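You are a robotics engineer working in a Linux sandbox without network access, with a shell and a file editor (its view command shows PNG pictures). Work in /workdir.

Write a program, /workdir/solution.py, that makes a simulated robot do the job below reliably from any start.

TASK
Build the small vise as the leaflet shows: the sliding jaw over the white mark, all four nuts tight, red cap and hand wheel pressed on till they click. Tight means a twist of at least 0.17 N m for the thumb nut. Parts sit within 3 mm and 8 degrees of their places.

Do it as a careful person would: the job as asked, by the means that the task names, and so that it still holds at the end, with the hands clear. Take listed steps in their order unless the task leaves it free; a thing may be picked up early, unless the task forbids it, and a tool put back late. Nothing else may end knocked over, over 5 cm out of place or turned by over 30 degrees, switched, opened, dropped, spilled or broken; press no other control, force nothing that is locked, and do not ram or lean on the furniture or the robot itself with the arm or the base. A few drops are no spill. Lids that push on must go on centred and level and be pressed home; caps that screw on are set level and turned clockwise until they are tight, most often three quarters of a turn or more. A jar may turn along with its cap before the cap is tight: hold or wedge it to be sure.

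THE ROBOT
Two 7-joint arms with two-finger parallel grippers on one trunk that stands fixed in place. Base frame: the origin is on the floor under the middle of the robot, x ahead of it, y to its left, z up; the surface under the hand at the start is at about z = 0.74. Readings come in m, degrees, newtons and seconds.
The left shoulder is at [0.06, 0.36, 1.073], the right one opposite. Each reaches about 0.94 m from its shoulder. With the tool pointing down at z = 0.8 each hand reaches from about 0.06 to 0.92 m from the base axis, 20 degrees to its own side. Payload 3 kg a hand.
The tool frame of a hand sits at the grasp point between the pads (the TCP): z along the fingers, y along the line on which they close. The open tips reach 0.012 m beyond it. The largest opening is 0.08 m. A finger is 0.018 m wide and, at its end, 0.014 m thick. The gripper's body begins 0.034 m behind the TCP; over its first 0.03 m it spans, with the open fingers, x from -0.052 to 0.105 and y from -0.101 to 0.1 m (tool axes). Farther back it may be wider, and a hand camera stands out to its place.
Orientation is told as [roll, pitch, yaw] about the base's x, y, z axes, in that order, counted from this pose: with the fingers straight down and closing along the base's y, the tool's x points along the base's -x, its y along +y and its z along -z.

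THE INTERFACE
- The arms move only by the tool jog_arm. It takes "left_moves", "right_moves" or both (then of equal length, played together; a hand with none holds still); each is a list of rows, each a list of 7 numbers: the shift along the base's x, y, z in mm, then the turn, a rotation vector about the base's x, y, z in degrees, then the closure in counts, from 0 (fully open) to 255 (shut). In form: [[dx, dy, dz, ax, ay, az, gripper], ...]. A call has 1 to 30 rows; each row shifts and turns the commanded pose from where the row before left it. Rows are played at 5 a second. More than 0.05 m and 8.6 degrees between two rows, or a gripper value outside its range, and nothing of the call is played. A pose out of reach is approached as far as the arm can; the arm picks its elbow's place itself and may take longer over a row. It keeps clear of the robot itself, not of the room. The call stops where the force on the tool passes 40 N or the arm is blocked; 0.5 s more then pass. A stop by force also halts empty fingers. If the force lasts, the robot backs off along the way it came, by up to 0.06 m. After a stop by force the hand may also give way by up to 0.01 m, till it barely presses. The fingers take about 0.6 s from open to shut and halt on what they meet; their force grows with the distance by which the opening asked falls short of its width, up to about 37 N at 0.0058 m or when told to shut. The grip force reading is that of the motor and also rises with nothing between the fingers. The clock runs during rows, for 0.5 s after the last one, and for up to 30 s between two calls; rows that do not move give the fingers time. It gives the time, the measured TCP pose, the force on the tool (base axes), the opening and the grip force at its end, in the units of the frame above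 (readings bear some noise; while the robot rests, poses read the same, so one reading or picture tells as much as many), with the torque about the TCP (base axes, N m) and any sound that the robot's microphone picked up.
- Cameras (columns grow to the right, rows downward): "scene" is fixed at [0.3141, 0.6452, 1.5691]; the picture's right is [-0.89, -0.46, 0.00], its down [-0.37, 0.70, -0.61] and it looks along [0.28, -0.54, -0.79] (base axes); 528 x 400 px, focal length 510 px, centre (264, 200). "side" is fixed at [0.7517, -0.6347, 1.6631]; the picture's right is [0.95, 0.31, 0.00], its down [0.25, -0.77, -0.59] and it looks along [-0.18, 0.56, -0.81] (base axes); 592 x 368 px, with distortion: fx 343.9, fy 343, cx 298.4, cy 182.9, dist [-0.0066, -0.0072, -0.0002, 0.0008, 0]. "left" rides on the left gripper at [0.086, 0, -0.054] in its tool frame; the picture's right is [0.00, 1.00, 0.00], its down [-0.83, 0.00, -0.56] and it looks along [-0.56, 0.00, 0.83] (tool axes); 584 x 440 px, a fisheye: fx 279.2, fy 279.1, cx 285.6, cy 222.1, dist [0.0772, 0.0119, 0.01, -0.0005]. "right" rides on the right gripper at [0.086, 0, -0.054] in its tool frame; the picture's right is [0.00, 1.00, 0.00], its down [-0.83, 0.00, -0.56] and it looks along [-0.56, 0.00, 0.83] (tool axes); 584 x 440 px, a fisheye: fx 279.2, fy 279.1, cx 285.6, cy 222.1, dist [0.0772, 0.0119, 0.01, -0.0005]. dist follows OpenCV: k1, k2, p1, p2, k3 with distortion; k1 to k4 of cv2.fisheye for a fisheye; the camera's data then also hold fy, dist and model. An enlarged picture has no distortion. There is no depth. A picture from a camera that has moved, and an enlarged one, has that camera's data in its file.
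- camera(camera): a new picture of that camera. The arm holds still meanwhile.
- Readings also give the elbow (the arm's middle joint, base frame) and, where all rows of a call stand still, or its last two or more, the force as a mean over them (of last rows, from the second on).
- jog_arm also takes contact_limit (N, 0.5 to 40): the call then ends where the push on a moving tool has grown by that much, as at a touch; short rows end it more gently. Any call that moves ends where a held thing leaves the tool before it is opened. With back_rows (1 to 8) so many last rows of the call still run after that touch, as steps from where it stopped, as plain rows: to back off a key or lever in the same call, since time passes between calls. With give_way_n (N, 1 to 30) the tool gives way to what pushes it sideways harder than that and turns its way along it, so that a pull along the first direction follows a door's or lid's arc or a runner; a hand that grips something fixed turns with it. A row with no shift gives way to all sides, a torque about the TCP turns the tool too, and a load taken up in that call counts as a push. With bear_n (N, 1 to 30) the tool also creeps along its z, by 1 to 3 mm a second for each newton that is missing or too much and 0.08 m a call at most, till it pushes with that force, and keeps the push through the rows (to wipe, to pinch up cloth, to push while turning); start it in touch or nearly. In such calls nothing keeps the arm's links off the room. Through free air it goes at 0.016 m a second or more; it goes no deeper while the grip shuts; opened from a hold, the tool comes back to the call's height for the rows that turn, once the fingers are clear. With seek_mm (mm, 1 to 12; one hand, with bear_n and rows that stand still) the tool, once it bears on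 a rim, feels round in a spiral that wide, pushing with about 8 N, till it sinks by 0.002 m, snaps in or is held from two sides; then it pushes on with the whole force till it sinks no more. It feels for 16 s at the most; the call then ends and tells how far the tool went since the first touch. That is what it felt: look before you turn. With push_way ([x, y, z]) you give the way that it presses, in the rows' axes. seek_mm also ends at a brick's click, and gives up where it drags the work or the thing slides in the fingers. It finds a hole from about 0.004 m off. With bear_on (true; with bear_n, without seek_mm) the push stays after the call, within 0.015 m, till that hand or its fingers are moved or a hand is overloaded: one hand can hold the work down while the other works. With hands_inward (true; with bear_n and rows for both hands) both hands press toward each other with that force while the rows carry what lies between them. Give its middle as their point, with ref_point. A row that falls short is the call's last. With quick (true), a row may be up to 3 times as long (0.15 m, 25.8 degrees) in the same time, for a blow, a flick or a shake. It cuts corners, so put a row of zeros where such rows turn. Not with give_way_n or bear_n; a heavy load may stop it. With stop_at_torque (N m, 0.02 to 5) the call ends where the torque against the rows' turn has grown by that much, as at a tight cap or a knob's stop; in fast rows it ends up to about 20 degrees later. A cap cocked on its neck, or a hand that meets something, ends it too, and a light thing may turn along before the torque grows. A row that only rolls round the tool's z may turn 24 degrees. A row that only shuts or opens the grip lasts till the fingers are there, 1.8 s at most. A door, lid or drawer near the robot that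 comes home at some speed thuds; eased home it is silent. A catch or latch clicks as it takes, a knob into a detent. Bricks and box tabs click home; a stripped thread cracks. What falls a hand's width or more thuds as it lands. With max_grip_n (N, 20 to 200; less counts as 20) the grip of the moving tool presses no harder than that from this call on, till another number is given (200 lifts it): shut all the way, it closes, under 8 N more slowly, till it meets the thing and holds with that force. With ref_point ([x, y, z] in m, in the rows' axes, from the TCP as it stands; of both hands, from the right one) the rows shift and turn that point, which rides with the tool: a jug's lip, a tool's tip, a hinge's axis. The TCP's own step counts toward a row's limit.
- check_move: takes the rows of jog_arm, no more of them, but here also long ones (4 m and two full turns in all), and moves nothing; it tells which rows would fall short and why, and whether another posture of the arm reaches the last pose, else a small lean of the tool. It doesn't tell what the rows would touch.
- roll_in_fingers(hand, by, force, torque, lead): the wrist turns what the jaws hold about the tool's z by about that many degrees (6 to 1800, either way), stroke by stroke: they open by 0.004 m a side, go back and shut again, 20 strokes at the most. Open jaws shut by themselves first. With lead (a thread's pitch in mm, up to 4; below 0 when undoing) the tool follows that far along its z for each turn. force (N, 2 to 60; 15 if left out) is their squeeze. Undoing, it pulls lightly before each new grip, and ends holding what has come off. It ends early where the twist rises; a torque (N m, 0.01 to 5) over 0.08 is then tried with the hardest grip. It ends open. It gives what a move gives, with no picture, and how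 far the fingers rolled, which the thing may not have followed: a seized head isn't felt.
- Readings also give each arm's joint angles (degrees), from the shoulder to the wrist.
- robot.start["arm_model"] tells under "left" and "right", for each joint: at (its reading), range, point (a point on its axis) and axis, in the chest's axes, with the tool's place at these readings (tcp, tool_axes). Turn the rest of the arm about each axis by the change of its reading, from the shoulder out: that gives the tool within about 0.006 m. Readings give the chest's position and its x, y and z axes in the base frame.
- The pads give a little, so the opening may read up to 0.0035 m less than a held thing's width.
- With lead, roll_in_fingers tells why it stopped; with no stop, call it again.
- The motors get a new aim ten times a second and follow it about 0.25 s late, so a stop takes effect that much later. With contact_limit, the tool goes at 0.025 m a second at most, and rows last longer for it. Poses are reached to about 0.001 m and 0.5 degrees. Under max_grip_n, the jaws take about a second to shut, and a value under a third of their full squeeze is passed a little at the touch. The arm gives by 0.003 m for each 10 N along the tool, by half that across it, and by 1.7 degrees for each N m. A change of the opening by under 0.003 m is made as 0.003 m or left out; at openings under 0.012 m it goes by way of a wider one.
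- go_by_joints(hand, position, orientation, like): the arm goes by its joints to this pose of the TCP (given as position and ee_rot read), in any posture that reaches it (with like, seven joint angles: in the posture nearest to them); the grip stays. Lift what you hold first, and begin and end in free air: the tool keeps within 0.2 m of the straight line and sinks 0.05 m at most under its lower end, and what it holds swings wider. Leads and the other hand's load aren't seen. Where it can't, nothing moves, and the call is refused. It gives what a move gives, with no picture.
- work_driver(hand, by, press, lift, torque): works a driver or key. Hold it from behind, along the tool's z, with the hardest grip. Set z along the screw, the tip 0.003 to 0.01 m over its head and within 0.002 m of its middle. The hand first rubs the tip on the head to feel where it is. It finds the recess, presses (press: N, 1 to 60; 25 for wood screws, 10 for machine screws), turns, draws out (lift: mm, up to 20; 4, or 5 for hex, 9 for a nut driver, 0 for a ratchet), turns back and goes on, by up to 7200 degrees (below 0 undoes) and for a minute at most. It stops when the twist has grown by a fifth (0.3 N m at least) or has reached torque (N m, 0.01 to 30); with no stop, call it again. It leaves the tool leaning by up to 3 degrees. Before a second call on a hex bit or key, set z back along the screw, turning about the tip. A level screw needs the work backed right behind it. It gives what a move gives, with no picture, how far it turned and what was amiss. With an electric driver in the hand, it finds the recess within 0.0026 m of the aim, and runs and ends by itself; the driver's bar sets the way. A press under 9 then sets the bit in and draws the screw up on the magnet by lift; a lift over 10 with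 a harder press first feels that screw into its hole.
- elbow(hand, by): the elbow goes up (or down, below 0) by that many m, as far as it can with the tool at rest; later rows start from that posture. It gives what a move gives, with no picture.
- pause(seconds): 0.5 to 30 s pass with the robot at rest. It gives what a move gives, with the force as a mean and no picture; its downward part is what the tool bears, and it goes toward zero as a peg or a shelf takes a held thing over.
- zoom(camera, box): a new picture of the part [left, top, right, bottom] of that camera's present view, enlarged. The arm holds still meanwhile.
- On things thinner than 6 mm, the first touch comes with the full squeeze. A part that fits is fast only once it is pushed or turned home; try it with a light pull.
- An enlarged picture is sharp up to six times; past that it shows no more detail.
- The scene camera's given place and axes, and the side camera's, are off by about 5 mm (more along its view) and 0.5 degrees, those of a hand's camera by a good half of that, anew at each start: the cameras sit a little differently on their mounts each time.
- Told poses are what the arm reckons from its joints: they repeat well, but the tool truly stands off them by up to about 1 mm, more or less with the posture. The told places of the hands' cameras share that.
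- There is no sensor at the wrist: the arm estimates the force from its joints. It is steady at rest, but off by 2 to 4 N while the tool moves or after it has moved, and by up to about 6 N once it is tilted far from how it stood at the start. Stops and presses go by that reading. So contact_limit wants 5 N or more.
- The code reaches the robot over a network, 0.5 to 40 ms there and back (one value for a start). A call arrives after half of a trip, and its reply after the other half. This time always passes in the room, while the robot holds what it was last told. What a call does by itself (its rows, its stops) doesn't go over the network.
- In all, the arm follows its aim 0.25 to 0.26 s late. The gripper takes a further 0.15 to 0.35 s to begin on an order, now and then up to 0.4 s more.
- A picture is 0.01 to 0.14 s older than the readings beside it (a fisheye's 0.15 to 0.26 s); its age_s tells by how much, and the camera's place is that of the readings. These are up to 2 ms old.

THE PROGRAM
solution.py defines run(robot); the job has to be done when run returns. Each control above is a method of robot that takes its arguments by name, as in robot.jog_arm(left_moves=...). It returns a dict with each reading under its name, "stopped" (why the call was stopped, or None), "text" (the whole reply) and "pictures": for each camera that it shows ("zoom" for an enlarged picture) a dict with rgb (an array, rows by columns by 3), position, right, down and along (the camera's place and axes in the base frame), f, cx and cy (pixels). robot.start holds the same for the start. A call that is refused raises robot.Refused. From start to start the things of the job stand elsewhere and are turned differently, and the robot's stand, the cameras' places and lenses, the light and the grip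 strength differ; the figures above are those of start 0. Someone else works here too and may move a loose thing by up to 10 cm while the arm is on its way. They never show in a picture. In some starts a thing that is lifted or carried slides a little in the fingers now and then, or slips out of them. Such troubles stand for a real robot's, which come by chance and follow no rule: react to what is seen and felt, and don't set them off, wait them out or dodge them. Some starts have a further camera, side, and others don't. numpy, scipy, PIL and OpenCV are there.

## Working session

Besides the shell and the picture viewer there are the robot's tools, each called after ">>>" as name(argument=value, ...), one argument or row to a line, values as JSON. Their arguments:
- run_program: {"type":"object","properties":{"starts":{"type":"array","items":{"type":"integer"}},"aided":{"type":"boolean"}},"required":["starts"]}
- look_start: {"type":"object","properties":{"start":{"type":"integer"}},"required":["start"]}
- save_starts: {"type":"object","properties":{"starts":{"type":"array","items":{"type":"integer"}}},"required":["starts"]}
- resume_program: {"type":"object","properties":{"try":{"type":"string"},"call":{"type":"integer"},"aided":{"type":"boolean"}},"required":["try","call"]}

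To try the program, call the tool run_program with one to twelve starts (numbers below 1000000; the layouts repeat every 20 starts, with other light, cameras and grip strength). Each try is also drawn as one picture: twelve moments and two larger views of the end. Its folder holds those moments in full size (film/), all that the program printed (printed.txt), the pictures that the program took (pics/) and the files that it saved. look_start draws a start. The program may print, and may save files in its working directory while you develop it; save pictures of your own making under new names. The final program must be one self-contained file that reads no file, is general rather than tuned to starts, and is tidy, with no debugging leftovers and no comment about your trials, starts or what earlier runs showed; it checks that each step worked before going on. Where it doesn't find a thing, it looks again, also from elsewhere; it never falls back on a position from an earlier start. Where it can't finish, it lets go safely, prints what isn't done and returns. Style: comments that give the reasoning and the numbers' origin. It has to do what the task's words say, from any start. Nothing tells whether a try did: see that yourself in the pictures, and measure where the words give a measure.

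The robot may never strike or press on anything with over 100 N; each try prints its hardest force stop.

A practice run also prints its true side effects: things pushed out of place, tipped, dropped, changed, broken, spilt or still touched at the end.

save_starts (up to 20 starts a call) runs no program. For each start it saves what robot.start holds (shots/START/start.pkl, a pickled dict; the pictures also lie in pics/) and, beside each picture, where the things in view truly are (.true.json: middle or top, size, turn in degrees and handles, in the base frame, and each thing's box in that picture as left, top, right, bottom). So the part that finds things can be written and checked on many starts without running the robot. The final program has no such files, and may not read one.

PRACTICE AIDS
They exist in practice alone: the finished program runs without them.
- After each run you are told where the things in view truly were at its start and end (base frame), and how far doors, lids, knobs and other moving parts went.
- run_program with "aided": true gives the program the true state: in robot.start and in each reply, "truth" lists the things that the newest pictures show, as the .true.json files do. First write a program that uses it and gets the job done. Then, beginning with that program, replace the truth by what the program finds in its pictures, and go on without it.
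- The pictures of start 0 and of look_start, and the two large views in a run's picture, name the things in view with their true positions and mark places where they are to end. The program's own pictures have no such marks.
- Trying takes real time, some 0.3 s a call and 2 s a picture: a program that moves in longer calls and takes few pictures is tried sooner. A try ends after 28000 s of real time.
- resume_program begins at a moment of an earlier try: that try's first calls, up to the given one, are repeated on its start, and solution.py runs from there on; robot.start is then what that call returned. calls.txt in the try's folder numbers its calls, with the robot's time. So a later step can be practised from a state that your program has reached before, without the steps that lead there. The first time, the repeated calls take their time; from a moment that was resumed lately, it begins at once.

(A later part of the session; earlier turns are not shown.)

```bash
cd /workdir && cat src/60_plan.py; cat dev/debug.py; cat build.py tr.sh
```

```text
# ---------------------------------------------------------------------------------------------
# Planning: which hand takes a part how, and whether it has to be put down and taken anew.
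# ---------------------------------------------------------------------------------------------

SPREAD = 5.0         # the fingers come and go at least this much wider than the part
HOVER = 70.0         # so far beyond the tool, a thing is in the middle of the hand camera's view
PITCHES = np.arange(-180, 180, 10)


@dataclass(eq=False)
class Pinch:
    """A way to hold a part, in its own frame. The hand may pitch about the line on which the fingers close."""
    centre: tuple                # where the middle of the pads goes
    across: np.ndarray
    width: float
    backs: tuple                 # by how much they may stay behind that
    fitting: float = -1          # up to which pitch the part can be fitted so
    above: tuple = (0, 0, 1)     # where the hand is at pitch 0
    costs: tuple = (0, 0)        # for the two ways round


def jaw_pinches(back, front):
    """One finger goes into the T-slot. The other pinches are for setting a fallen jaw up."""
    return [Pinch(((back + front - 8) / 2, 0, 21), X, front - 8 - back, (0, 6), 30),
            Pinch(((back + front) / 2, 0, 12), X, front - back, (6, 14, 22)),
            Pinch((2, 0, 15), Z, 30, (0, 8, 16), above=(1, 0, 0))]


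PINCHES = {
    BED: [Pinch((0, y, 29), Y, 20, (0,), 20) for y in (-32, 32)],
    # The spindle is best held at its balance point, with its collar in view.
    SPINDLE: [Pinch((0, 0, z), X, 12, (4,), 20, (0, 1, 0), (3 + abs(z + 55) / 10, abs(z + 55) / 10)) for z in (-38, -55, -75, -95)],
    FIXED_JAW: jaw_pinches(-16, 26),
    SLIDING_JAW: jaw_pinches(-22, 28),
    KEEP: [Pinch((0, 0, 11), X, 32, (0, 3, 8), 30), Pinch((0, 0, 7), Z, 14, (0, 8), above=(1, 0, 0))],
    SADDLE: [Pinch((0, 0, 53), turn(a * Z) @ X, 12, (0,), 20) for a in range(0, 180, 45)] +
            [Pinch((0, 0, 26), Y, 43, (0, 6)), Pinch((0, 0, 28), X, 26, (0, 6))],
    # A face sinks into its slot, so it is held by its top: across its thickness, or by its ends beside the cap.
    FACE: [Pinch((6, 0, 24), X, 12, (0, -5), 0), Pinch((5, 0, 24), Y, 56, (0, -5), 0, costs=(2, 2)),
           Pinch((7.7, 0, 12), Y, 46, (3, 6, 9))],
    NUT: [Pinch((0, 0, 10), X, 24, (4, 6), 0, costs=(0,)), Pinch((0, 0, 5), X, 24, (4, 7), costs=(0,)),
          Pinch((0, 0, 7.5), Z, 15, (3,), above=(0, 1, 0), costs=(0,))],
    CAP: [Pinch((0, 0, 6.5), X, 22, (4.5, 6.5), 0, costs=(0,)), Pinch((0, 0, 9), X, 22, (5, 8), costs=(0,)),
          Pinch((0, 0, 7), Z, 14, (3,), above=(0, 1, 0), costs=(0,))],
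    WHEEL: [Pinch((0, 0, 19), X, 53, (-3, 3), 20, (0, 1, 0))],
}


class Holds:
    """All holds of a kind, as arrays over its pinches' variants and PITCHES: the tool's pose in the part's
    frame, the width, the cost (infinite if the hand doesn't fit), and whether the part can be fitted so."""

    def __init__(self, kind):
        rows = []
        for pinch in PINCHES[kind]:
            for side, cost in zip((1, -1), pinch.costs):
                y, z = side * pinch.across, -np.array(pinch.above, float)
                for back in pinch.backs:
                    tools = np.array([frame(np.c_[np.cross(y, z), y, z] @ turn(pitch * Y), pinch.centre) @ shift(z=-3 - back)
                                      for pitch in PITCHES])
                    rows.append((tools, np.full(len(tools), pinch.width), np.abs(PITCHES) <= pinch.fitting,
                                 cost + abs(back - pinch.backs[0]) / 6 + self._cost(kind.shape, tools, pinch.width)))
        self.tools, self.widths, self.fitting, self.costs = map(np.array, zip(*rows))

    @staticmethod
    def _cost(shape, tools, width):
        """Little contact with the pads costs; the rest of the hand has to stay clear of the part."""
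        pads = [grid(np.arange(-8, 9, 2), [k * (width / 2 - 1)], np.arange(-5, 12, 2)) for k in (-1, 1)]
        contact = np.min([np.sum(shape.distance(place_each(tools, pad)) < 0, 1) for pad in pads], 0)
        clear = hand_shape(width + 2).distance(place_each(inv(tools), shape.skin)).min(1) > 0
        return np.where(clear & (contact >= 5), 12 / (contact + 1), np.inf)


holds_of = lru_cache(maxsize=None)(Holds)


@dataclass(eq=False)
class Step:
    """One part of the leaflet's order, and where it goes in its host."""
    kind: Kind
    host: Kind
    pose: np.ndarray
    depth: float                 # from the first possible touch to its seat
    short: float = 0.0           # the hand lets go, or begins to turn, so far before the seat
    spread: float = SPREAD
    way: tuple = (0, 0, -1)      # in the host's frame
    rise: float = 0.0            # from so much higher the host can be seen past the part

    def target(self, scene, back=0.0):
        """Where the part goes, and the way it goes there, in the base frame."""
        host = self.host_in(scene).pose
        way = host[:3, :3] @ self.way
        return moved(host @ self.pose, -back * way), way

    def host_in(self, scene):
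        return next(thing for thing in scene.bed + scene.built if thing.kind is self.host)


LYING = np.c_[Y, Z, X]           # a round part's axis along the bed
STEPS = [
    Step(SPINDLE, BED, frame(LYING, (83.6, 0, SEAT + 6)), 16, spread=2.5),     # the channel just takes the fingers
    Step(FIXED_JAW, BED, shift(-STUD_X, 0, WAYS), 37),
    Step(KEEP, BED, shift(STUD_X, 0, WAYS), 21),
    *[Step(NUT, BED, shift(x, y, WAYS + thick), 7, 5.7)
      for x, thick in ((-STUD_X, 30), (STUD_X, 14)) for y in (-STUD_Y, STUD_Y)],
    Step(SADDLE, BED, shift(MARK, 0, 15.7), 26),
    Step(SLIDING_JAW, SADDLE, frame(turn(180 * Z), (0, 0, WAYS - 15.7)), 40),
    Step(CAP, SADDLE, shift(0, 0, WAYS + 30 - 15.7), 10),
    Step(FACE, FIXED_JAW, shift(18.7, 0, 6), 24, 11),                          # it drops the rest by itself
    Step(FACE, SLIDING_JAW, shift(20.7, 0, 6), 24, 11),
    Step(WHEEL, BED, frame(LYING, (119.8, 0, SEAT + 6)), 11.5, way=(-1, 0, 0), rise=55),
]


@dataclass(eq=False)
class Move:
    """A part is taken with the tool at pick and let go with the tool at put: in its seat, or to be taken anew."""
    cost: float
    arm: Arm
    hold: np.ndarray
    width: float
    pick: np.ndarray
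    put: np.ndarray
    final: bool
    thing: Thing = None


class Planner:
    def __init__(self, scene, arms):
        self.scene, self.arms, self.avoided = scene, arms, []

    def table(self, kind, pose, usable, without=(), step=None, margin=0.0):
        """For each arm and hold, the cost of having the part at pose, and the tool's pose for that.
        With a step, it is fitted there. margin is reach to spare."""
        holds = holds_of(kind)
        tools = pose @ np.array(kind.twins) @ holds.tools[:, :, None]
        leans = np.degrees(np.arccos(np.clip(-tools[..., 2, 2], -1, 1)))
        usable = (usable & np.isfinite(holds.costs))[..., None] & (leans < 62)
        rooms, cloth = np.full(leans.shape, -1.0), np.zeros(leans.shape)
        for width in np.unique(holds.widths[usable.any(2)]):
            these = usable & (holds.widths == width)[..., None]
            hand = hand_shape(width + (step.spread if step else SPREAD))
            rooms[these], cloth[these] = self.scene.room(hand, tools[these], without)
        if step and kind is NUT:
            rooms[:] = rooms.min(2, keepdims=True)                    # the hand turns all round there
        usable &= rooms > (0 if step else 0.6)
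        costs = np.full((len(self.arms), *leans.shape), np.inf)
        for arm, cost in zip(self.arms, costs):
            radii = arm.radius(tools[..., :3, 3])
            cost[usable] = (leans / 25 + 0.6 * np.maximum(5 - rooms, 0) + np.maximum(10 - cloth, 0) / 8
                            + np.maximum(radii - 740, 0) / 30 + np.abs(arm.wrist(tools)[0] + 20) / 150)[usable]
            for tool in self.avoided:
                cost += 3 * (np.abs((tools - tool) * (50, 50, 50, 1)).max((-1, -2)) < 10)
            cost[radii > 950] = np.inf
            lifted = 60 * Z if step is None else step.rise * Z - (step.depth + 14) * step.target(self.scene)[1]
            outward = margin * unit((pose[:3, 3] - arm.shoulder) * (1, 1, 0))
            for poses in (moved(tools, outward), tools @ shift(z=-HOVER), moved(tools, lifted)):
                if np.isfinite(cost).any():
                    cost[np.isfinite(cost)] += arm.strain(poses[np.isfinite(cost)]) / 80
        variants, pitches = np.indices(holds.costs.shape)
        return costs.min(3), tools[variants, pitches, costs.argmin(3)]

    def fitting(self, step, without=(), margin=0.0):
        return self.table(step.kind, step.target(self.scene, step.short)[0], holds_of(step.kind).fitting, without, step, margin)

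    def spots(self, thing):
        """A few free places to put the part down: away from the edge, in easy reach of both hands if possible."""
        scene, chart = self.scene, self.scene.chart
        points = grid(np.arange(330, 800, 20), np.arange(-500, 500, 20), [TABLE])
        for point in points:
            point[2] = scene.level(point)
        inland = cv2.erode(np.uint8(chart.top & (scene.heights == 0)), np.ones((31, 31)))
        free = np.where(chart.at(inland, points) > 0.9, 90.0, 0)
        for other in scene.solids(thing) + scene.leaflet:
            if other in scene.boards:                                  # well on a board or well beside it
                outside = np.abs(unplace(other.pose, points)[:, :2]) - other.shape.corners.max(0)[:2]
                free = np.minimum(free, np.abs(outside.max(1)) + 25)
            else:
                free = np.minimum(free, other.distance(points + 15 * Z))
        radii = np.array([arm.radius(points) for arm in self.arms])
        costs = (norm(points - thing.middle, axis=1) / 200 + np.maximum(np.abs(radii - 540) - 100, 0).sum(0) / 50
                 + np.maximum(thing.shape.radius + 70 - free, 0) / 15)
        costs[free < min(thing.shape.radius + 25, 85)] = np.inf
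        chosen = []
        while len(chosen) < 3 and np.isfinite(costs.min()):
            chosen.append(points[costs.argmin()])
            costs[norm(points - chosen[-1], axis=1) < 110] = np.inf
        return chosen

    def plan(self, things, step):
        """The first of the fewest moves that bring one of the things to its seat; None if there are none."""
        kind, holds = step.kind, holds_of(step.kind)

        def cheapest(picks, puts, final):
            costs = picks[0] + puts[0] + holds.costs
            k = np.unravel_index(costs.argmin(), costs.shape)
            return Move(costs[k], self.arms[k[0]], holds.tools[k[1:]], holds.widths[k[1:]], picks[1][k], puts[1][k], final)

        def tilted(table):
            """A part may be let go up to 20 degrees off its rest; it falls into it."""
            costs = np.array([np.roll(table[0], k, 2) + k * k for k in range(-2, 3)])
            tools = np.array([np.roll(table[1], k, 2) for k in range(-2, 3)])
            return costs.min(0), tools[(costs.argmin(0), *np.indices(costs.shape[1:]))]

        @lru_cache(maxsize=None)
        def rests(thing):
            poses = [kind.resting(up, yaw, at) for at in self.spots(thing) for up in kind.ups
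                     for yaw in range(0, 360, 360 if kind.twins is SPINS and abs(up[2]) == 1 else 45)]
            return [(pose, -(pose @ np.array(kind.twins) @ holds.tools[:, :, None])[..., 2, 2].min(2),
                     lru_cache(maxsize=None)(lambda pose=pose: self.table(kind, pose, True, [thing]))) for pose in poses]

        def first_move(thing, picks, more):
            if more == 0:
                return cheapest(picks, fittings[thing], True)
            moves, taken = [], np.isfinite(picks[0] + holds.costs).any(0)
            for _, downward, table in rests(thing):
                # The tables take long, so rests are passed over for which the hand would have to lie flat.
                if (downward[taken] > 0.4).any() and (more > 1 or (downward[holds.fitting] > 0.5).any()):
                    move = cheapest(picks, tilted(table()), False)
                    if np.isfinite(move.cost):
                        move.cost += first_move(thing, table(), more - 1).cost
                    moves.append(move)
                    if sum(np.isfinite(move.cost) for move in moves) > 3 - more:
                        break
            return min(moves, key=lambda move: move.cost, default=Move(np.inf, *[None] * 6))

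        fittings = {thing: self.fitting(step, [thing]) for thing in things}
        for more in range(4):
            if more < 2:
                picks = {thing: self.table(kind, thing.pose, holds.fitting | (more > 0), [thing]) for thing in things}
            moves = [replace(first_move(thing, picks[thing], more), thing=thing) for thing in things
                     if np.isfinite(fittings[thing][0]).any()]
            if any(np.isfinite(move.cost) for move in moves):
                return min(moves, key=lambda move: move.cost)
        return None

    def handovers(self, pose, steps):
        """With the bed at pose, how many parts would have to change hands; infinite if one couldn't be fitted."""
        scene, count = copy(self.scene), 0
        scene.bed, scene.built, scene.loose = [Thing(BED.shape, pose, BED)], [], []
        for step in STEPS:
            scene.built.append(Thing(step.kind.shape, step.target(scene)[0], step.kind))
        parts = scene.built
        for step in steps[::-1]:                                       # the wheel is the hardest to get at
            scene.built = parts[:STEPS.index(step)]
            able = np.isfinite(Planner(scene, self.arms).fitting(step, margin=20)[0]).any((1, 2))
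            if not able.any():
                return np.inf
            reached = [[arm.radius(thing.middle) < 780 for arm in self.arms] for thing in self.scene.loose if thing.kind is step.kind]
            count += np.mean([not (able & arms).any() for arms in reached] or [0]) * (5 if step.kind is SPINDLE else 1)
        return count

    def drag(self, steps):
        """The move that slides the bed to where all parts can be fitted; None if it best stays where it is."""
        scene, bed, holds = self.scene, self.scene.bed[0], holds_of(BED)
        best, least = None, self.handovers(bed.pose, steps)
        picks = self.table(BED, bed.pose, holds.fitting, [bed])
        # Held by a wall, the bed turns only while it slides, by about a degree in 4 mm.
        ways = [way for way in grid(*[np.arange(-250, 251, 25)] * 2, np.arange(-45, 46, 15)) if 4 * abs(way[2]) < norm(way[:2])]
        for effort, x, y, yaw in sorted((1 + norm(way[:2]) / 100 + abs(way[2]) / 20, *way) for way in ways):
            if effort >= least:
                break
            poses = np.array([moved(bed.pose @ frame(turn(s * yaw * Z)), (s * x, s * y, 0)) for s in np.linspace(0, 1, 9)])
            room, cloth = scene.room(BED.shape, moved(poses, 12 * Z), [bed, *scene.built], 12)
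            if (room[1:] < min(room[0], 12) - 0.5).any() or cloth.min() < min(cloth[0], 0) or not (
                    scene.chart.at(scene.chart.top, place(poses[-1], 1.3 * BED.shape.corners)) > 0.9).all():
                continue
            puts = self.table(BED, poses[-1], holds.fitting, [bed, *scene.built])
            costs = picks[0] + puts[0] + holds.costs
            costs[np.abs([arm.wrist(a)[0] - arm.wrist(b)[0] for arm, a, b in zip(self.arms, picks[1], puts[1])]) > 120] = np.inf
            k = np.unravel_index(costs.argmin(), costs.shape)
            total = effort + self.handovers(poses[-1], steps) if np.isfinite(costs[k]) else np.inf
            if total < least:
                best, least = Move(total, self.arms[k[0]], holds.tools[k[1:]], 20, picks[1][k], puts[1][k], False, bed), total
        return best
# ---- debug layer (never part of the final file) ----
import pickle as _pk, time as _tm
np.set_printoptions(precision=2,suppress=True,linewidth=200)
def log(*a):
    with open('log.txt','a') as f: f.write(' '.join(str(x) for x in a)+'\n')
def ps(T): return f"{T[:3,3]} r{turn_of(T[:3,:3])}"
def draw(view,items,name):
    im=view.rgb[:,:,::-1].copy()
    for (shape,pose,others),col in zip(items,[(0,0,255),(0,255,0),(255,0,255),(0,255,255)]*9):
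        P,_=view.outline(shape,pose,others)
        for u in view.project(place(pose,P)): cv2.circle(im,(int(u[0]*16),int(u[1]*16)),14,col,-1,cv2.LINE_AA,4)
    cv2.imwrite(name,im)
class Spy:
    def __init__(s,r):
        s.r=r; s.start=dict(r.start)
        if 'left' not in (s.start.get('pictures') or {}) or 'arm_model' not in s.start:
            o=_pk.load(open('/workdir/shots/0/start.pkl','rb')); s.start['pictures']=o['pictures']; s.start.setdefault('arm_model',o['arm_model'])
        s.t0=_tm.time(); s.Refused=r.Refused; s.n=0; s.truth=r.start.get('truth'); s.time=0
    def __getattr__(s,k):
        f=getattr(s.r,k)
        def call(**a):
            s.n+=1; rep=f(**a); s.time=rep.get('time',s.time)
            if rep.get('truth'): s.truth=rep['truth']
            odd=[l for l in rep.get('text','').split('\n') if not l.startswith(('time','left_','right_','chest','stops so far','left joints allow','right joints allow','every row')) and 'wrist_force' not in l[:40]]
            if odd and k!='zoom': log('   #',s.n,k,' | '.join(odd)[:400],rep.get('left_joint angles') if 'short' in str(odd) else '',rep.get('right_joint angles') if 'short' in str(odd) else '')
            return rep
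        return call
_N=[0]
def st(a,tag,goal=None):
    log(tag,'n',a.robot.n,'pos',a.pose[:3,3],*(('off',a.pose[:3,3]-goal[:3,3],turn_of(a.pose[:3,:3]@goal[:3,:3].T)) if goal is not None else ()),'F',a.force,'T',a.torque,'gap',round(a.gap,1))
def _pack(v): return dict(jpg=cv2.imencode('.jpg',v.rgb,[cv2.IMWRITE_JPEG_QUALITY,98,cv2.IMWRITE_JPEG_SAMPLING_FACTOR,cv2.IMWRITE_JPEG_SAMPLING_FACTOR_444])[1],f=v.f,cx=v.centre[0]+.5,cy=v.centre[1]+.5,pose=v.pose,tool=v.tool,gap=v.gap,grey=v.grey)
def _unpack(d): return View(dict(d,rgb=cv2.imdecode(d['jpg'],1)),d['pose'],d['tool'],d['gap'],d['grey'])
_JOB=[None]
def debug_shot(view,items,tag,**more):
    _N[0]+=1; _pk.dump(dict(_dump(_JOB[0]),view=_pack(view),poses=[i[1] for i in items],**more),open(f'd{_N[0]:03d}_{tag}.pkl','wb')); draw(view,items,f'd{_N[0]:03d}_{tag}.jpg'); log('     pic',_N[0])
def debug_move(m):
    log(' move',m.arm.side,m.thing.kind.name,'final' if m.final else 'REGRASP','cost',round(float(m.cost),1),'w',m.width,'hold',m.hold[:3,3],'pick',m.pick[:3,3],round(angle(m.pick[:3,2],-Z)),'put',m.put[:3,3],round(angle(m.put[:3,2],-Z)))
def debug_inspect(job,arm,view,thing,pose,share):
    log('   inspect',thing.kind.name,'moved',place(pose,thing.shape.middle)-thing.middle,'axis',round(angle(pose[:3,2],thing.pose[:3,2]),1),'up',round(angle(pose[:3,2],Z),1),'share',round(share,2))
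    debug_shot(view,[(thing.shape,pose,job.scene.solids(thing))],'inspect',kind=thing.kind.name,prior=thing.pose)
_KINDS=lambda:{k.name:k for k in PARTS+[BED,JAW_BOARD,FITTINGS_BOARD]}
def _dump(job):
    sc=job.scene
    return dict(top=sc.chart.top,heights=sc.heights,cams=[(a.camera,a.grey) for a in job.arms],start={k:v for k,v in job.arms[0].robot.start.items() if k not in('pictures','truth')},**{k:[(x.kind.name if x.kind else k,x.pose) for x in getattr(sc,k)] for k in('bed','built','loose','boards','cradles','leaflet')})
def debug_survey(job,views):
    log('SURVEY',' '.join(f"{x.kind.name}{np.round(x.middle).astype(int)}/{angle(x.pose[:3,2],Z):.0f}/{getattr(x,'share',(0,))[0]:.2f}" for x in job.scene.bed+job.scene.boards+job.scene.loose))
    _pk.dump(dict(_dump(job),views=[_pack(v) for v in views]),open(f'survey{job.arms[0].robot.n}.pkl','wb'))
def debug_state(job):
    if job.scene.chart: _pk.dump(_dump(job),open(f'state{job.arms[0].robot.n}.pkl','wb'))
def _restore(sc,d):
    K=_KINDS(); sc.chart=Chart.__new__(Chart); sc.chart.top=d['top']; sc.heights=d['heights']
    for k in('bed','built','loose','boards','cradles','leaflet'):
        setattr(sc,k,[Thing(K[n].shape,p,K[n]) if n in K else Thing(cradle_shape() if k=='cradles' else leaflet_shape(),p) for n,p in d.get(k,[])])
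RESUME=None
def debug_begin(job):
    _JOB[0]=job
    if RESUME:
        d=_pk.load(open(RESUME,'rb')); _restore(job.scene,d); job.fresh=True
        for a,(c,g) in zip(job.arms,d['cams']): a.camera,a.grey=c,g
import glob,sys
# usage: build.py final | build.py [RESUME=path] [extra dev files]
parts=[open(f).read().strip('\n') for f in sorted(glob.glob('/workdir/src/*.py'))]
open('/workdir/dev/core.py','w').write('\n\n\n'.join(parts)+'\n')
if sys.argv[1:]==['final']:
    text=''.join(l for l in ('\n\n\n'.join(parts)+'\n').splitlines(True) if '#DEBUG' not in l)
else:
    parts.append(open('/workdir/dev/debug.py').read())
    parts+=[f'RESUME={f[7:]!r}' if f.startswith('RESUME=') else open(f).read() for f in sys.argv[1:]]
    text='\n\n\n'.join(parts)+'\n'
open('/workdir/solution.py','w').write(text)
#!/bin/bash
# tr.sh run before : lines before each trouble
grep -v "the force on the tool changed\|^     pic\|settled" runs/$1/log.txt | grep -B${2:-8} "^TROUBLE" | cut -c1-${3:-230}
```

```bash
cd /workdir && grep -v "the force on the tool changed\|^     pic\|settled" runs/020_start0/log.txt | cut -c1-200 | sed -n 1,140p
```

```text
STEP 0 spindle call 0 real 0 sim 0
SURVEY bed[665 -23 780]/0/0.70 fittings board[ 549 -346  748]/0/0.88 jaw board[582 211 749]/0/0.67 nut[ 552 -317  765]/1/0.71 nut[ 562 -269  765]/2/0.70 cap[ 554 -383  765]/1/0.86 nut[ 488 -283  765]/
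 move left spindle final cost 4.2 w 12 hold [  0.   7. -55.] pick [682.42 201.54 777.09] 0 put [642.91  -5.55 782.8 ] 0
   inspect spindle moved [ 0.28  0.23 -0.8 ] axis 0.5 up 90.6 share 0.41
 move left spindle final cost 4.2 w 12 hold [  0.   7. -55.] pick [682.68 201.72 776.27] 1 put [642.91  -5.55 782.8 ] 0
  gripped n 68 pos [682.5 203.3 776.8] F [-0.6 -0.7  1.2] T [-0.19  0.23  0.26] gap 11.6
   in hand [ 0.2   0.26 -0.17] r[-0.14  0.28 -0.26] 0.48 [0.38, 0.52, 0.3]
   vise [ 0.03 -0.2  -0.33] r[ 0.21 -0.31  0.07] [0.68, 0.68, 0.46] z 740.3
   in hand [-0.07 -0.04 -0.07] r[ 0.02 -0.22 -0.01] 0.4 [0.32, 0.44, 0.44]
   vise [ 0.17  0.07 -0.12] r[-0.01 -0.03 -0.09] [0.69, 0.69, 0.46] z 740.2
  lined up n 77 pos [644.5  -6.9 800.5] off [ 0.12 -0.26  0.2 ] [ 0.02  0.09 -0.02] F [ 0.2 -0.5 -1. ] T [-0.2   0.16  0.05] gap 11.6
  advanced n 79 pos [644.7  -7.  782.3] off [ 0.37 -0.42 -0.5 ] [-0.02 -0.13  0.08] F [-2.4  1.2  4.5] T [ 0.06 -0.13  0.28] gap 11.6
   vise [-0.22  0.1   0.05] r[-0.08  0.18 -0.06] [0.78, 0.78, 0.58] z 740.2
   check [-0.97  0.36 -0.05] tilt 0.2 [0.36, 0.35, 0.2, 0.24]
STEP 1 fixed jaw call 85 real 266 sim 106
 move left fixed jaw final cost 3.2 w 34 hold [ 1.  0. 24.] pick [481.09 319.68 781.28] 0 put [730.48 -75.01 806.11] 0
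   inspect fixed jaw moved [ 0.38  0.44 -0.87] axis 0.3 up 0.2 share 0.85
 move left fixed jaw final cost 3.2 w 34 hold [ 1.  0. 24.] pick [481.52 320.09 780.3 ] 0 put [730.48 -75.01 806.11] 0
  gripped n 95 pos [481.9 319.8 781. ] F [-1.5 -0.5  0.7] T [-0.14 -0.01  0.31] gap 34.1
   in hand [ 0.01  0.04 -0.46] r[-0.11  0.15  0.07] 0.8 [0.76, 0.8, 0.77]
   vise [-0.16  0.2  -0.11] r[ 0.16  0.17 -0.01] [0.56, 0.56, 0.56] z 740.1
   in hand [-0.02  0.    0.01] r[-0.02 -0.01 -0.03] 0.82 [0.82, 0.82, 0.79]
   vise [0.07 0.16 0.03] r[-0.01 -0.03  0.02] [0.6, 0.6, 0.54] z 740.2
  lined up n 104 pos [730.3 -74.8 845.2] off [-0.24  0.03  0.21] [0.15 0.24 0.33] F [ 0.  -1.  -1.8] T [-0.04 -0.13  0.15] gap 34.1
  advanced n 106 pos [730.3 -75.1 806.9] off [-0.27 -0.24  0.41] [-0.02 -0.14 -0.07] F [0.7 0.4 3.8] T [-0.18  0.16  0.05] gap 34.1
   vise [ 0.07 -0.15  0.13] r[-0.04  0.04 -0.02] [0.69, 0.69, 0.61] z 740.3
   check [0.19 0.16 0.16] tilt 0.4 [0.8, 0.8, 0.75, 0.3]
STEP 2 keep call 112 real 322 sim 148
 move right keep final cost 1.0 w 32 hold [ 0.  0. 17.] pick [492.48 108.09 773.68] 0 put [599.55  28.94 799.16] 0
   inspect keep moved [ 0.93  0.28 -0.87] axis 0.4 up 0.3 share 0.85
 move right keep final cost 1.4 w 32 hold [ 0.  0. 17.] pick [493.47 108.29 772.94] 0 put [599.55  28.94 799.16] 0
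  gripped n 125 pos [493.3 108.4 773.5] F [1.4 2.5 2. ] T [-0.13  0.14 -0.04] gap 31.9
   in hand [-0.39 -0.07 -0.29] r[-0.06 -0.31 -0.15] 0.66 [0.7, 0.72, 0.69]
   vise [-0.95  0.1   0.35] r[ 0.03 -0.24  0.21] [0.6, 0.6, 0.23] z 740.6
   in hand [ 0.05  0.01 -0.15] r[ 0.11  0.17 -0.02] 0.7 [0.69, 0.7, 0.7]
   vise [ 0.8  -0.05 -0.07] r[-0.11  0.23 -0.43] [0.49, 0.49, 0.28] z 740.6
  lined up n 134 pos [599.3  28.7 822.7] off [-0.27 -0.15  0.61] [-0.12  0.26  0.18] F [ 1.2  2.2 -0.8] T [-0.12  0.07 -0.01] gap 31.9
  advanced n 136 pos [599.9  29.  799.3] off [ 0.28  0.14 -0.29] [ 0.06 -0.14  0.28] F [ 2.9 -2.   4.2] T [-0.08  0.22  0.18] gap 31.9
   vise [-0.7  -0.05  0.  ] r[-0.03 -0.09  0.32] [0.64, 0.64, 0.6] z 740.6
   check [ 0.68 -0.52 -0.48] tilt 0.3 [0.73, 0.73, 0.7, 0.16]
STEP 3 nut call 142 real 380 sim 199
 move right nut final cost 1.0 w 24 hold [ 0.  0. 17.] pick [ 552.19 -316.72  774.57] 1 put [747.93 -55.85 835.33] 0
   inspect nut moved [ 1.01  0.13 -2.51] axis 1.0 up 0.5 share 0.67
 move right nut final cost 1.2 w 24 hold [ 0.  0. 17.] pick [ 552.68 -316.68  772.79] 0 put [747.93 -55.85 835.33] 0
  gripped n 152 pos [ 553.1 -316.8  773.2] F [0.7 1.1 2.2] T [-0.08  0.07 -0.12] gap 23.1
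   in hand [-0.05 -0.07 -0.3 ] r[ 0.05  0.21 -0.  ] 0.77 [0.72, 0.76, 0.77]
   vise [1.18 0.57 0.4 ] r[0.15 0.05 0.06] [0.7, 0.7, 0.7] z 741.0
   in hand [ 0.04  0.01 -0.04] r[-0.02  0.04  0.  ] 0.72 [0.7, 0.71, 0.7]
   vise [-0.48  0.04 -0.12] r[-0.01 -0.04 -0.04] [0.66, 0.66, 0.66] z 740.9
  lined up n 161 pos [746.7 -55.1 838.4] off [-0.66  0.32 -0.04] [-0.19 -0.46 -0.05] F [0.8 2.  0.8] T [-0.17  0.09 -0.07] gap 23.1
  advanced n 163 pos [747.  -55.4 835.5] off [-0.36  0.02 -0.14] [-0.09 -0.26  0.06] F [-0.1  2.2  1.7] T [-0.1   0.09 -0.06] gap 23.1
   # 164 roll_in_fingers fingers rolled: 1020.0 | strokes: 7  
  rolled 2.9 n 164 pos [747.4 -55.4 833.9] off [0.25 0.25 4.53] [  -0.14   -0.33 -119.92] F [-0.4  1.6  0.6] T [-0.01 -0.12 -0.05] gap 37.4
   # 166 roll_in_fingers fingers rolled: 1020.0 | strokes: 7  
  rolled 0.0 n 166 pos [747.3 -55.6 830.8] off [0.15 0.05 1.43] [   0.71   -0.18 -120.22] F [1.5 2.5 0.6] T [-0.2   0.06 -0.09] gap 38.4
   # 168 roll_in_fingers fingers rolled: 229.0 | strokes: 4 | stopped: the twist at the wrist rose to the torque asked for  
  rolled -0.6 n 168 pos [747.7 -55.2 828.8] off [ 0.55  0.45 -0.57] [  0.07  -0.41 -53.02] F [1.  1.2 1.2] T [-0.03  0.08 -0.02] gap 38.4
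   # 171 jog_arm stopped in row 8 (right hand): the torque grew by the amount asked; the commanded pose is now the measured one  
  twisted n 171 pos [746.6 -55.3 829.6] off [-0.55  0.35  0.23] [  0.05   0.13 -21.72] F [1.3 5.1 1. ] T [-0.17  0.12  0.09] gap 23.3
   vise [ 0.45 -0.35 -0.2 ] r[-0.07  0.01  0.02] [0.8, 0.8, 0.81] z 740.7
   check [-0.63 -0.79 -1.32] tilt 0.8 [0.65, 0.65, 0.47, 0.28]
STEP 4 nut call 177 real 674 sim 408
 move right nut final cost 0.6 w 24 hold [ 0.  0. 17.] pick [ 488.43 -282.86  774.57] 2 put [714.67 -95.94 835.36] 0
   inspect nut moved [ 1.72  0.51 -3.38] axis 2.3 up 0.3 share 0.63
 move right nut final cost 0.7 w 24 hold [ 0.  0. 17.] pick [ 488.92 -282.83  772.86] 0 put [714.67 -95.94 835.36] 0
  gripped n 187 pos [ 489.3 -282.8  774. ] F [0.3 2.2 1.3] T [-0.18  0.13 -0.09] gap 23.5
   in hand [-0.6  -0.04 -0.29] r[-0.06  0.08 -0.  ] 0.65 [0.62, 0.63, 0.59]
   vise [ 0.02 -0.33 -0.31] r[-0.18 -0.11  0.12] [0.67, 0.67, 0.34] z 740.4
   in hand [ 0.05 -0.01 -0.03] r[-0.04  0.01  0.  ] 0.73 [0.66, 0.73, 0.7]
   vise [-0.09 -0.1  -0.15] r[ 0.03  0.02 -0.09] [0.64, 0.64, 0.64] z 740.2
  lined up n 196 pos [715.2 -96.2 838.2] off [ 0.41 -0.19 -0.14] [0.06 0.39 0.02] F [1.1 2.  1.2] T [-0.2   0.03 -0.07] gap 23.5
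  advanced n 198 pos [715. -96. 836.] off [ 0.2  -0.    0.46] [ 0.18 -0.27 -0.09] F [0.5 1.8 1.3] T [-0.09  0.02 -0.57] gap 23.1
   # 199 roll_in_fingers fingers rolled: 861.0 | strokes: 7  
  rolled 3.3 n 199 pos [715.1 -95.3 833.6] off [0.1  0.59 5.08] [   0.22   -0.14 -138.66] F [0.4 1.6 1.3] T [-0.07  0.07 -0.08] gap 37.4
   # 201 roll_in_fingers fingers rolled: 1030.0 | strokes: 7  
  rolled 0.4 n 201 pos [715.2 -96.1 828.9] off [ 0.2  -0.21  0.38] [  -0.11    0.06 -130.36] F [-1.1  2.8  0.8] T [-0.22 -0.09 -0.05] gap 37.4
   # 203 roll_in_fingers fingers rolled: 987.0 | strokes: 8  
  rolled -2.3 n 203 pos [715.1 -96.2 827.7] off [ 0.1  -0.31 -0.82] [  0.06   0.55 -86.26] F [0.7 1.6 1.7] T [-0.11  0.11 -0.1 ] gap 37.8
   # 205 roll_in_fingers fingers rolled: 487.0 | strokes: 8  
  rolled -3.6 n 205 pos [715.1 -96.  828. ] off [ 0.1  -0.11 -0.52] [-0.45  0.25 47.64] F [-1.1  0.8  0. ] T [-0.12 -0.11 -0.11] gap 38.5
   # 207 roll_in_fingers fingers rolled: 271.0 | strokes: 6 | stopped: the twist at the wrist rose to the torque asked for  
  rolled -4.4 n 207 pos [715.3 -97.2 829.9] off [ 0.3  -1.31  1.38] [  0.07   0.33 -98.06] F [-0.2  3.5  1.8] T [-0.28  0.04 -0.1 ] gap 38.2
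  twisted n 210 pos [714.6 -96.1 829.1] off [-0.4  -0.21  0.58] [ -0.1   -0.22 -68.06] F [ 0.9 -1.8 -0.3] T [ 0.07 -0.07  0.24] gap 23.3
   vise [ 0.04 -0.03  0.29] r[ 0.28  0.2  -0.29] [0.76, 0.76, 0.76] z 740.5
   check [-1.08  0.12 -1.43] tilt 0.7 [0.62, 0.62, 0.48, 0.23]
STEP 5 nut call 216 real 1040 sim 775
 move right nut final cost 0.7 w 24 hold [ 0.  0. 17.] pick [ 562.5  -268.51  774.51] 2 put [615.8   49.86 818.98] 0
   inspect nut moved [ 1.12  0.38 -2.76] axis 1.5 up 0.6 share 0.65
 move right nut final cost 0.8 w 24 hold [ 0.  0. 17.] pick [ 562.92 -268.59  772.81] 0 put [615.8   49.86 818.98] 0
  gripped n 226 pos [ 563.5 -268.7  773.1] F [-0.8  3.3  2.3] T [-0.26 -0.05 -0.11] gap 23.9
   in hand [-0.63 -0.04 -0.63] r[ 0.24 -0.03 -0.  ] 0.53 [0.34, 0.51, 0.53]
   vise [-1.66  0.64 -0.05] r[-0.13 -0.09  0.1 ] [0.55, 0.55, 0.55] z 740.5
   in hand [-0.11 -0.03  0.03] r[0.27 0.15 0.  ] 0.54 [0.27, 0.51, 0.5]
   vise [0.14 0.03 0.15] r[-0.08  0.07 -0.11] [0.55, 0.55, 0.54] z 740.6
  lined up n 235 pos [616.4  48.1 821.4] off [ 0.23  0.13 -0.3 ] [ 0.31  0.01 -0.09] F [-1.   3.6  0.2] T [-0.26 -0.04 -0.05] gap 23.1
  advanced n 237 pos [616.3  48.  818.9] off [0.12 0.03 0.  ] [ 0.04 -0.16  0.31] F [1.3 2.2 0.8] T [-0.09  0.18 -0.02] gap 23.1
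   # 238 roll_in_fingers fingers rolled: 1040.0 | strokes: 7  
  rolled 2.8 n 238 pos [616.7  48.7 817.1] off [0.26 0.55 4.09] [   0.79    0.7  -140.3 ] F [-0.3  2.1  1.6] T [-0.16 -0.04 -0.06] gap 37.4
   # 240 roll_in_fingers fingers rolled: 1040.0 | strokes: 7  
  rolled -0.1 n 240 pos [616.8  48.8 812.7] off [ 0.36  0.65 -0.31] [  -0.5    -0.24 -140.7 ] F [1.  2.1 1.9] T [-0.04  0.05 -0.06] gap 37.4
   # 242 roll_in_fingers fingers rolled: 173.0 | strokes: 6 | stopped: the twist at the wrist rose to the torque asked for  
  rolled -0.6 n 242 pos [616.9  48.5 811.7] off [ 0.46  0.35 -1.31] [ 0.1  -0.02 57.3 ] F [0.9 2.5 1.9] T [-0.2   0.08 -0.13] gap 37.3
   # 245 jog_arm stopped in row 9 (right hand): the torque grew by the amount asked; the commanded pose is now the measured one  
  twisted n 245 pos [616.4  48.5 813. ] off [-0.04  0.35 -0.01] [  0.12  -0.3  -22.5 ] F [1.7 0.7 1.1] T [-0.13  0.17 -0.11] gap 23.1
   vise [ 0.18 -0.37 -0.14] r[0.11 0.04 0.04] [0.53, 0.53, 0.53] z 740.5
   check [-0.42 -0.79 -1.17] tilt 0.6 [0.68, 0.68, 0.56, 0.25]
STEP 6 nut call 251 real 1323 sim 1000
 move right nut REGRASP cost 11.7 w 24 hold [ 0.    6.89 11.22] pick [ 640.79 -441.77  759.67] 9 put [ 450.31 -140.    759.05] 13
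   inspect nut moved [ 0.07 -0.32 -0.5 ] axis 0.6 up 89.0 share 0.47
 move right nut REGRASP cost 13.1 w 24 hold [ 0.    6.89 11.22] pick [ 641.01 -442.2   758.86] 10 put [ 450.31 -140.    759.05] 13
  gripped n 261 pos [ 640.1 -442.2  759.1] F [1.3 1.1 1.1] T [-0.18  0.19  0.02] gap 23.9
  set down n 264 pos [ 449.8 -140.6  761. ] F [0.5 1.3 0.1] T [-0.06  0.06 -0.09] gap 23.9
   inspect nut moved [-7.01 -7.73 -9.39] axis 98.5 up 51.1 share 0.18
TROUBLE nut it is no longer where it was seen call 270
STEP 6 nut call 271 real 1621 sim 1041
SURVEY bed[666 -24 780]/0/0.70 fittings board[ 549 -346  748]/0/0.91 jaw board[583 211 749]/0/0.75 nut[ 432 -145  751]/45/0.73 cap[ 554 -382  764]/1/0.84 sliding jaw[473 223 771]/0/0.81 face[587 114 7
 move left nut final cost 4.5 w 24 hold [ 0.  0. 19.] pick [ 426.41 -150.92  759.42] 45 put [584.09   8.01 820.93] 0
   inspect nut moved [ 0.66  0.36 -3.56] axis 1.3 up 44.2 share 0.58
 move left nut final cost 5.2 w 24 hold [ 0.  0. 19.] pick [ 426.75 -151.12  758.33] 47 put [584.09   8.01 820.93] 0
  gripped n 334 pos [ 425.9 -150.3  757.6] F [-0.5  0.3  0.1] T [-0.47 -0.11  0.04] gap 23.1
   in hand [-0.05  0.02  0.04] r[ 0.02 -2.97  0.  ] 0.65 [0.46, 0.68, 0.68]
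   vise [ 0.13 -0.13 -0.16] r[ 0.03 -0.05  0.14] [0.48, 0.48, 0.42] z 740.3
   in hand [-0.2  -0.01  0.15] r[ 0.05 -0.36  0.  ] 0.62 [0.54, 0.61, 0.59]
   vise [ 0.58 -0.07  0.15] r[-0.12 -0.21 -0.07] [0.5, 0.5, 0.43] z 740.5
  lined up n 343 pos [583.8   7.8 824. ] off [-0.22 -0.11  0.2 ] [0.12 0.39 0.11] F [ 1.4 -0.2  0. ] T [-0.17  0.22  0.21] gap 23.1
  advanced n 345 pos [584.1   8.  821.2] off [0.08 0.08 0.2 ] [-0.11 -0.15 -0.31] F [ 0.9 -1.2  1.7] T [-0.1   0.22  0.28] gap 23.1
   # 346 roll_in_fingers fingers rolled: 1080.0 | strokes: 7  
  rolled 2.7 n 346 pos [584.    7.4 822.4] off [ 0.17 -0.81  9.33] [  1.87  -6.   179.31] F [ 0.4 -1.4  0.4] T [0.14 0.36 0.05] gap 37.2
   # 348 roll_in_fingers fingers rolled: 1080.0 | strokes: 7  
  rolled -0.3 n 348 pos [583.8   8.1 814.9] off [-0.03 -0.11  1.83] [ -1.8   -0.73 179.66] F [ 0.5 -0.8  0.6] T [0.25 0.26 0.32] gap 37.4
   # 350 roll_in_fingers fingers rolled: 11.0 | strokes: 2 | stopped: the twist at the wrist rose to the torque asked for  
  rolled -0.3 n 350 pos [584.4   7.4 812.3] off [ 0.57 -0.81 -0.77] [ -0.09  -0.05 -14.53] F [ 0.1 -1.2  0.5] T [0.04 0.06 0.28] gap 37.4
   # 353 jog_arm stopped in row 23 (left hand): the torque grew by the amount asked; the commanded pose is now the measured one  
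  twisted n 353 pos [584.3   8.2 813.4] off [ 0.47 -0.01  0.33] [ -0.11  -0.01 -64.33] F [ 0.  -1.   1.2] T [-0.07  0.01  0.38] gap 23.4
   vise [-0.26  0.71 -1.64] r[-0.02  0.2  -0.13] [0.62, 0.62, 0.19] z 738.8
   check [-0.47  0.25  0.07] tilt 0.1 [0.68, 0.66, 0.68, 0.27]
STEP 7 saddle call 359 real 1966 sim 1304
 move left saddle final cost 2.4 w 12 hold [ 0.37  0.37 55.95] pick [751.81 275.88 801.  ] 20 put [646.05  -9.39 810.43] 10
   inspect saddle moved [-0.99  1.45 -0.21] axis 0.3 up 25.7 share 0.83
 move left saddle final cost 2.4 w 12 hold [-0.37 -0.37 55.95] pick [750.94 277.33 800.74] 20 put [646.05  -9.39 810.43] 10
```

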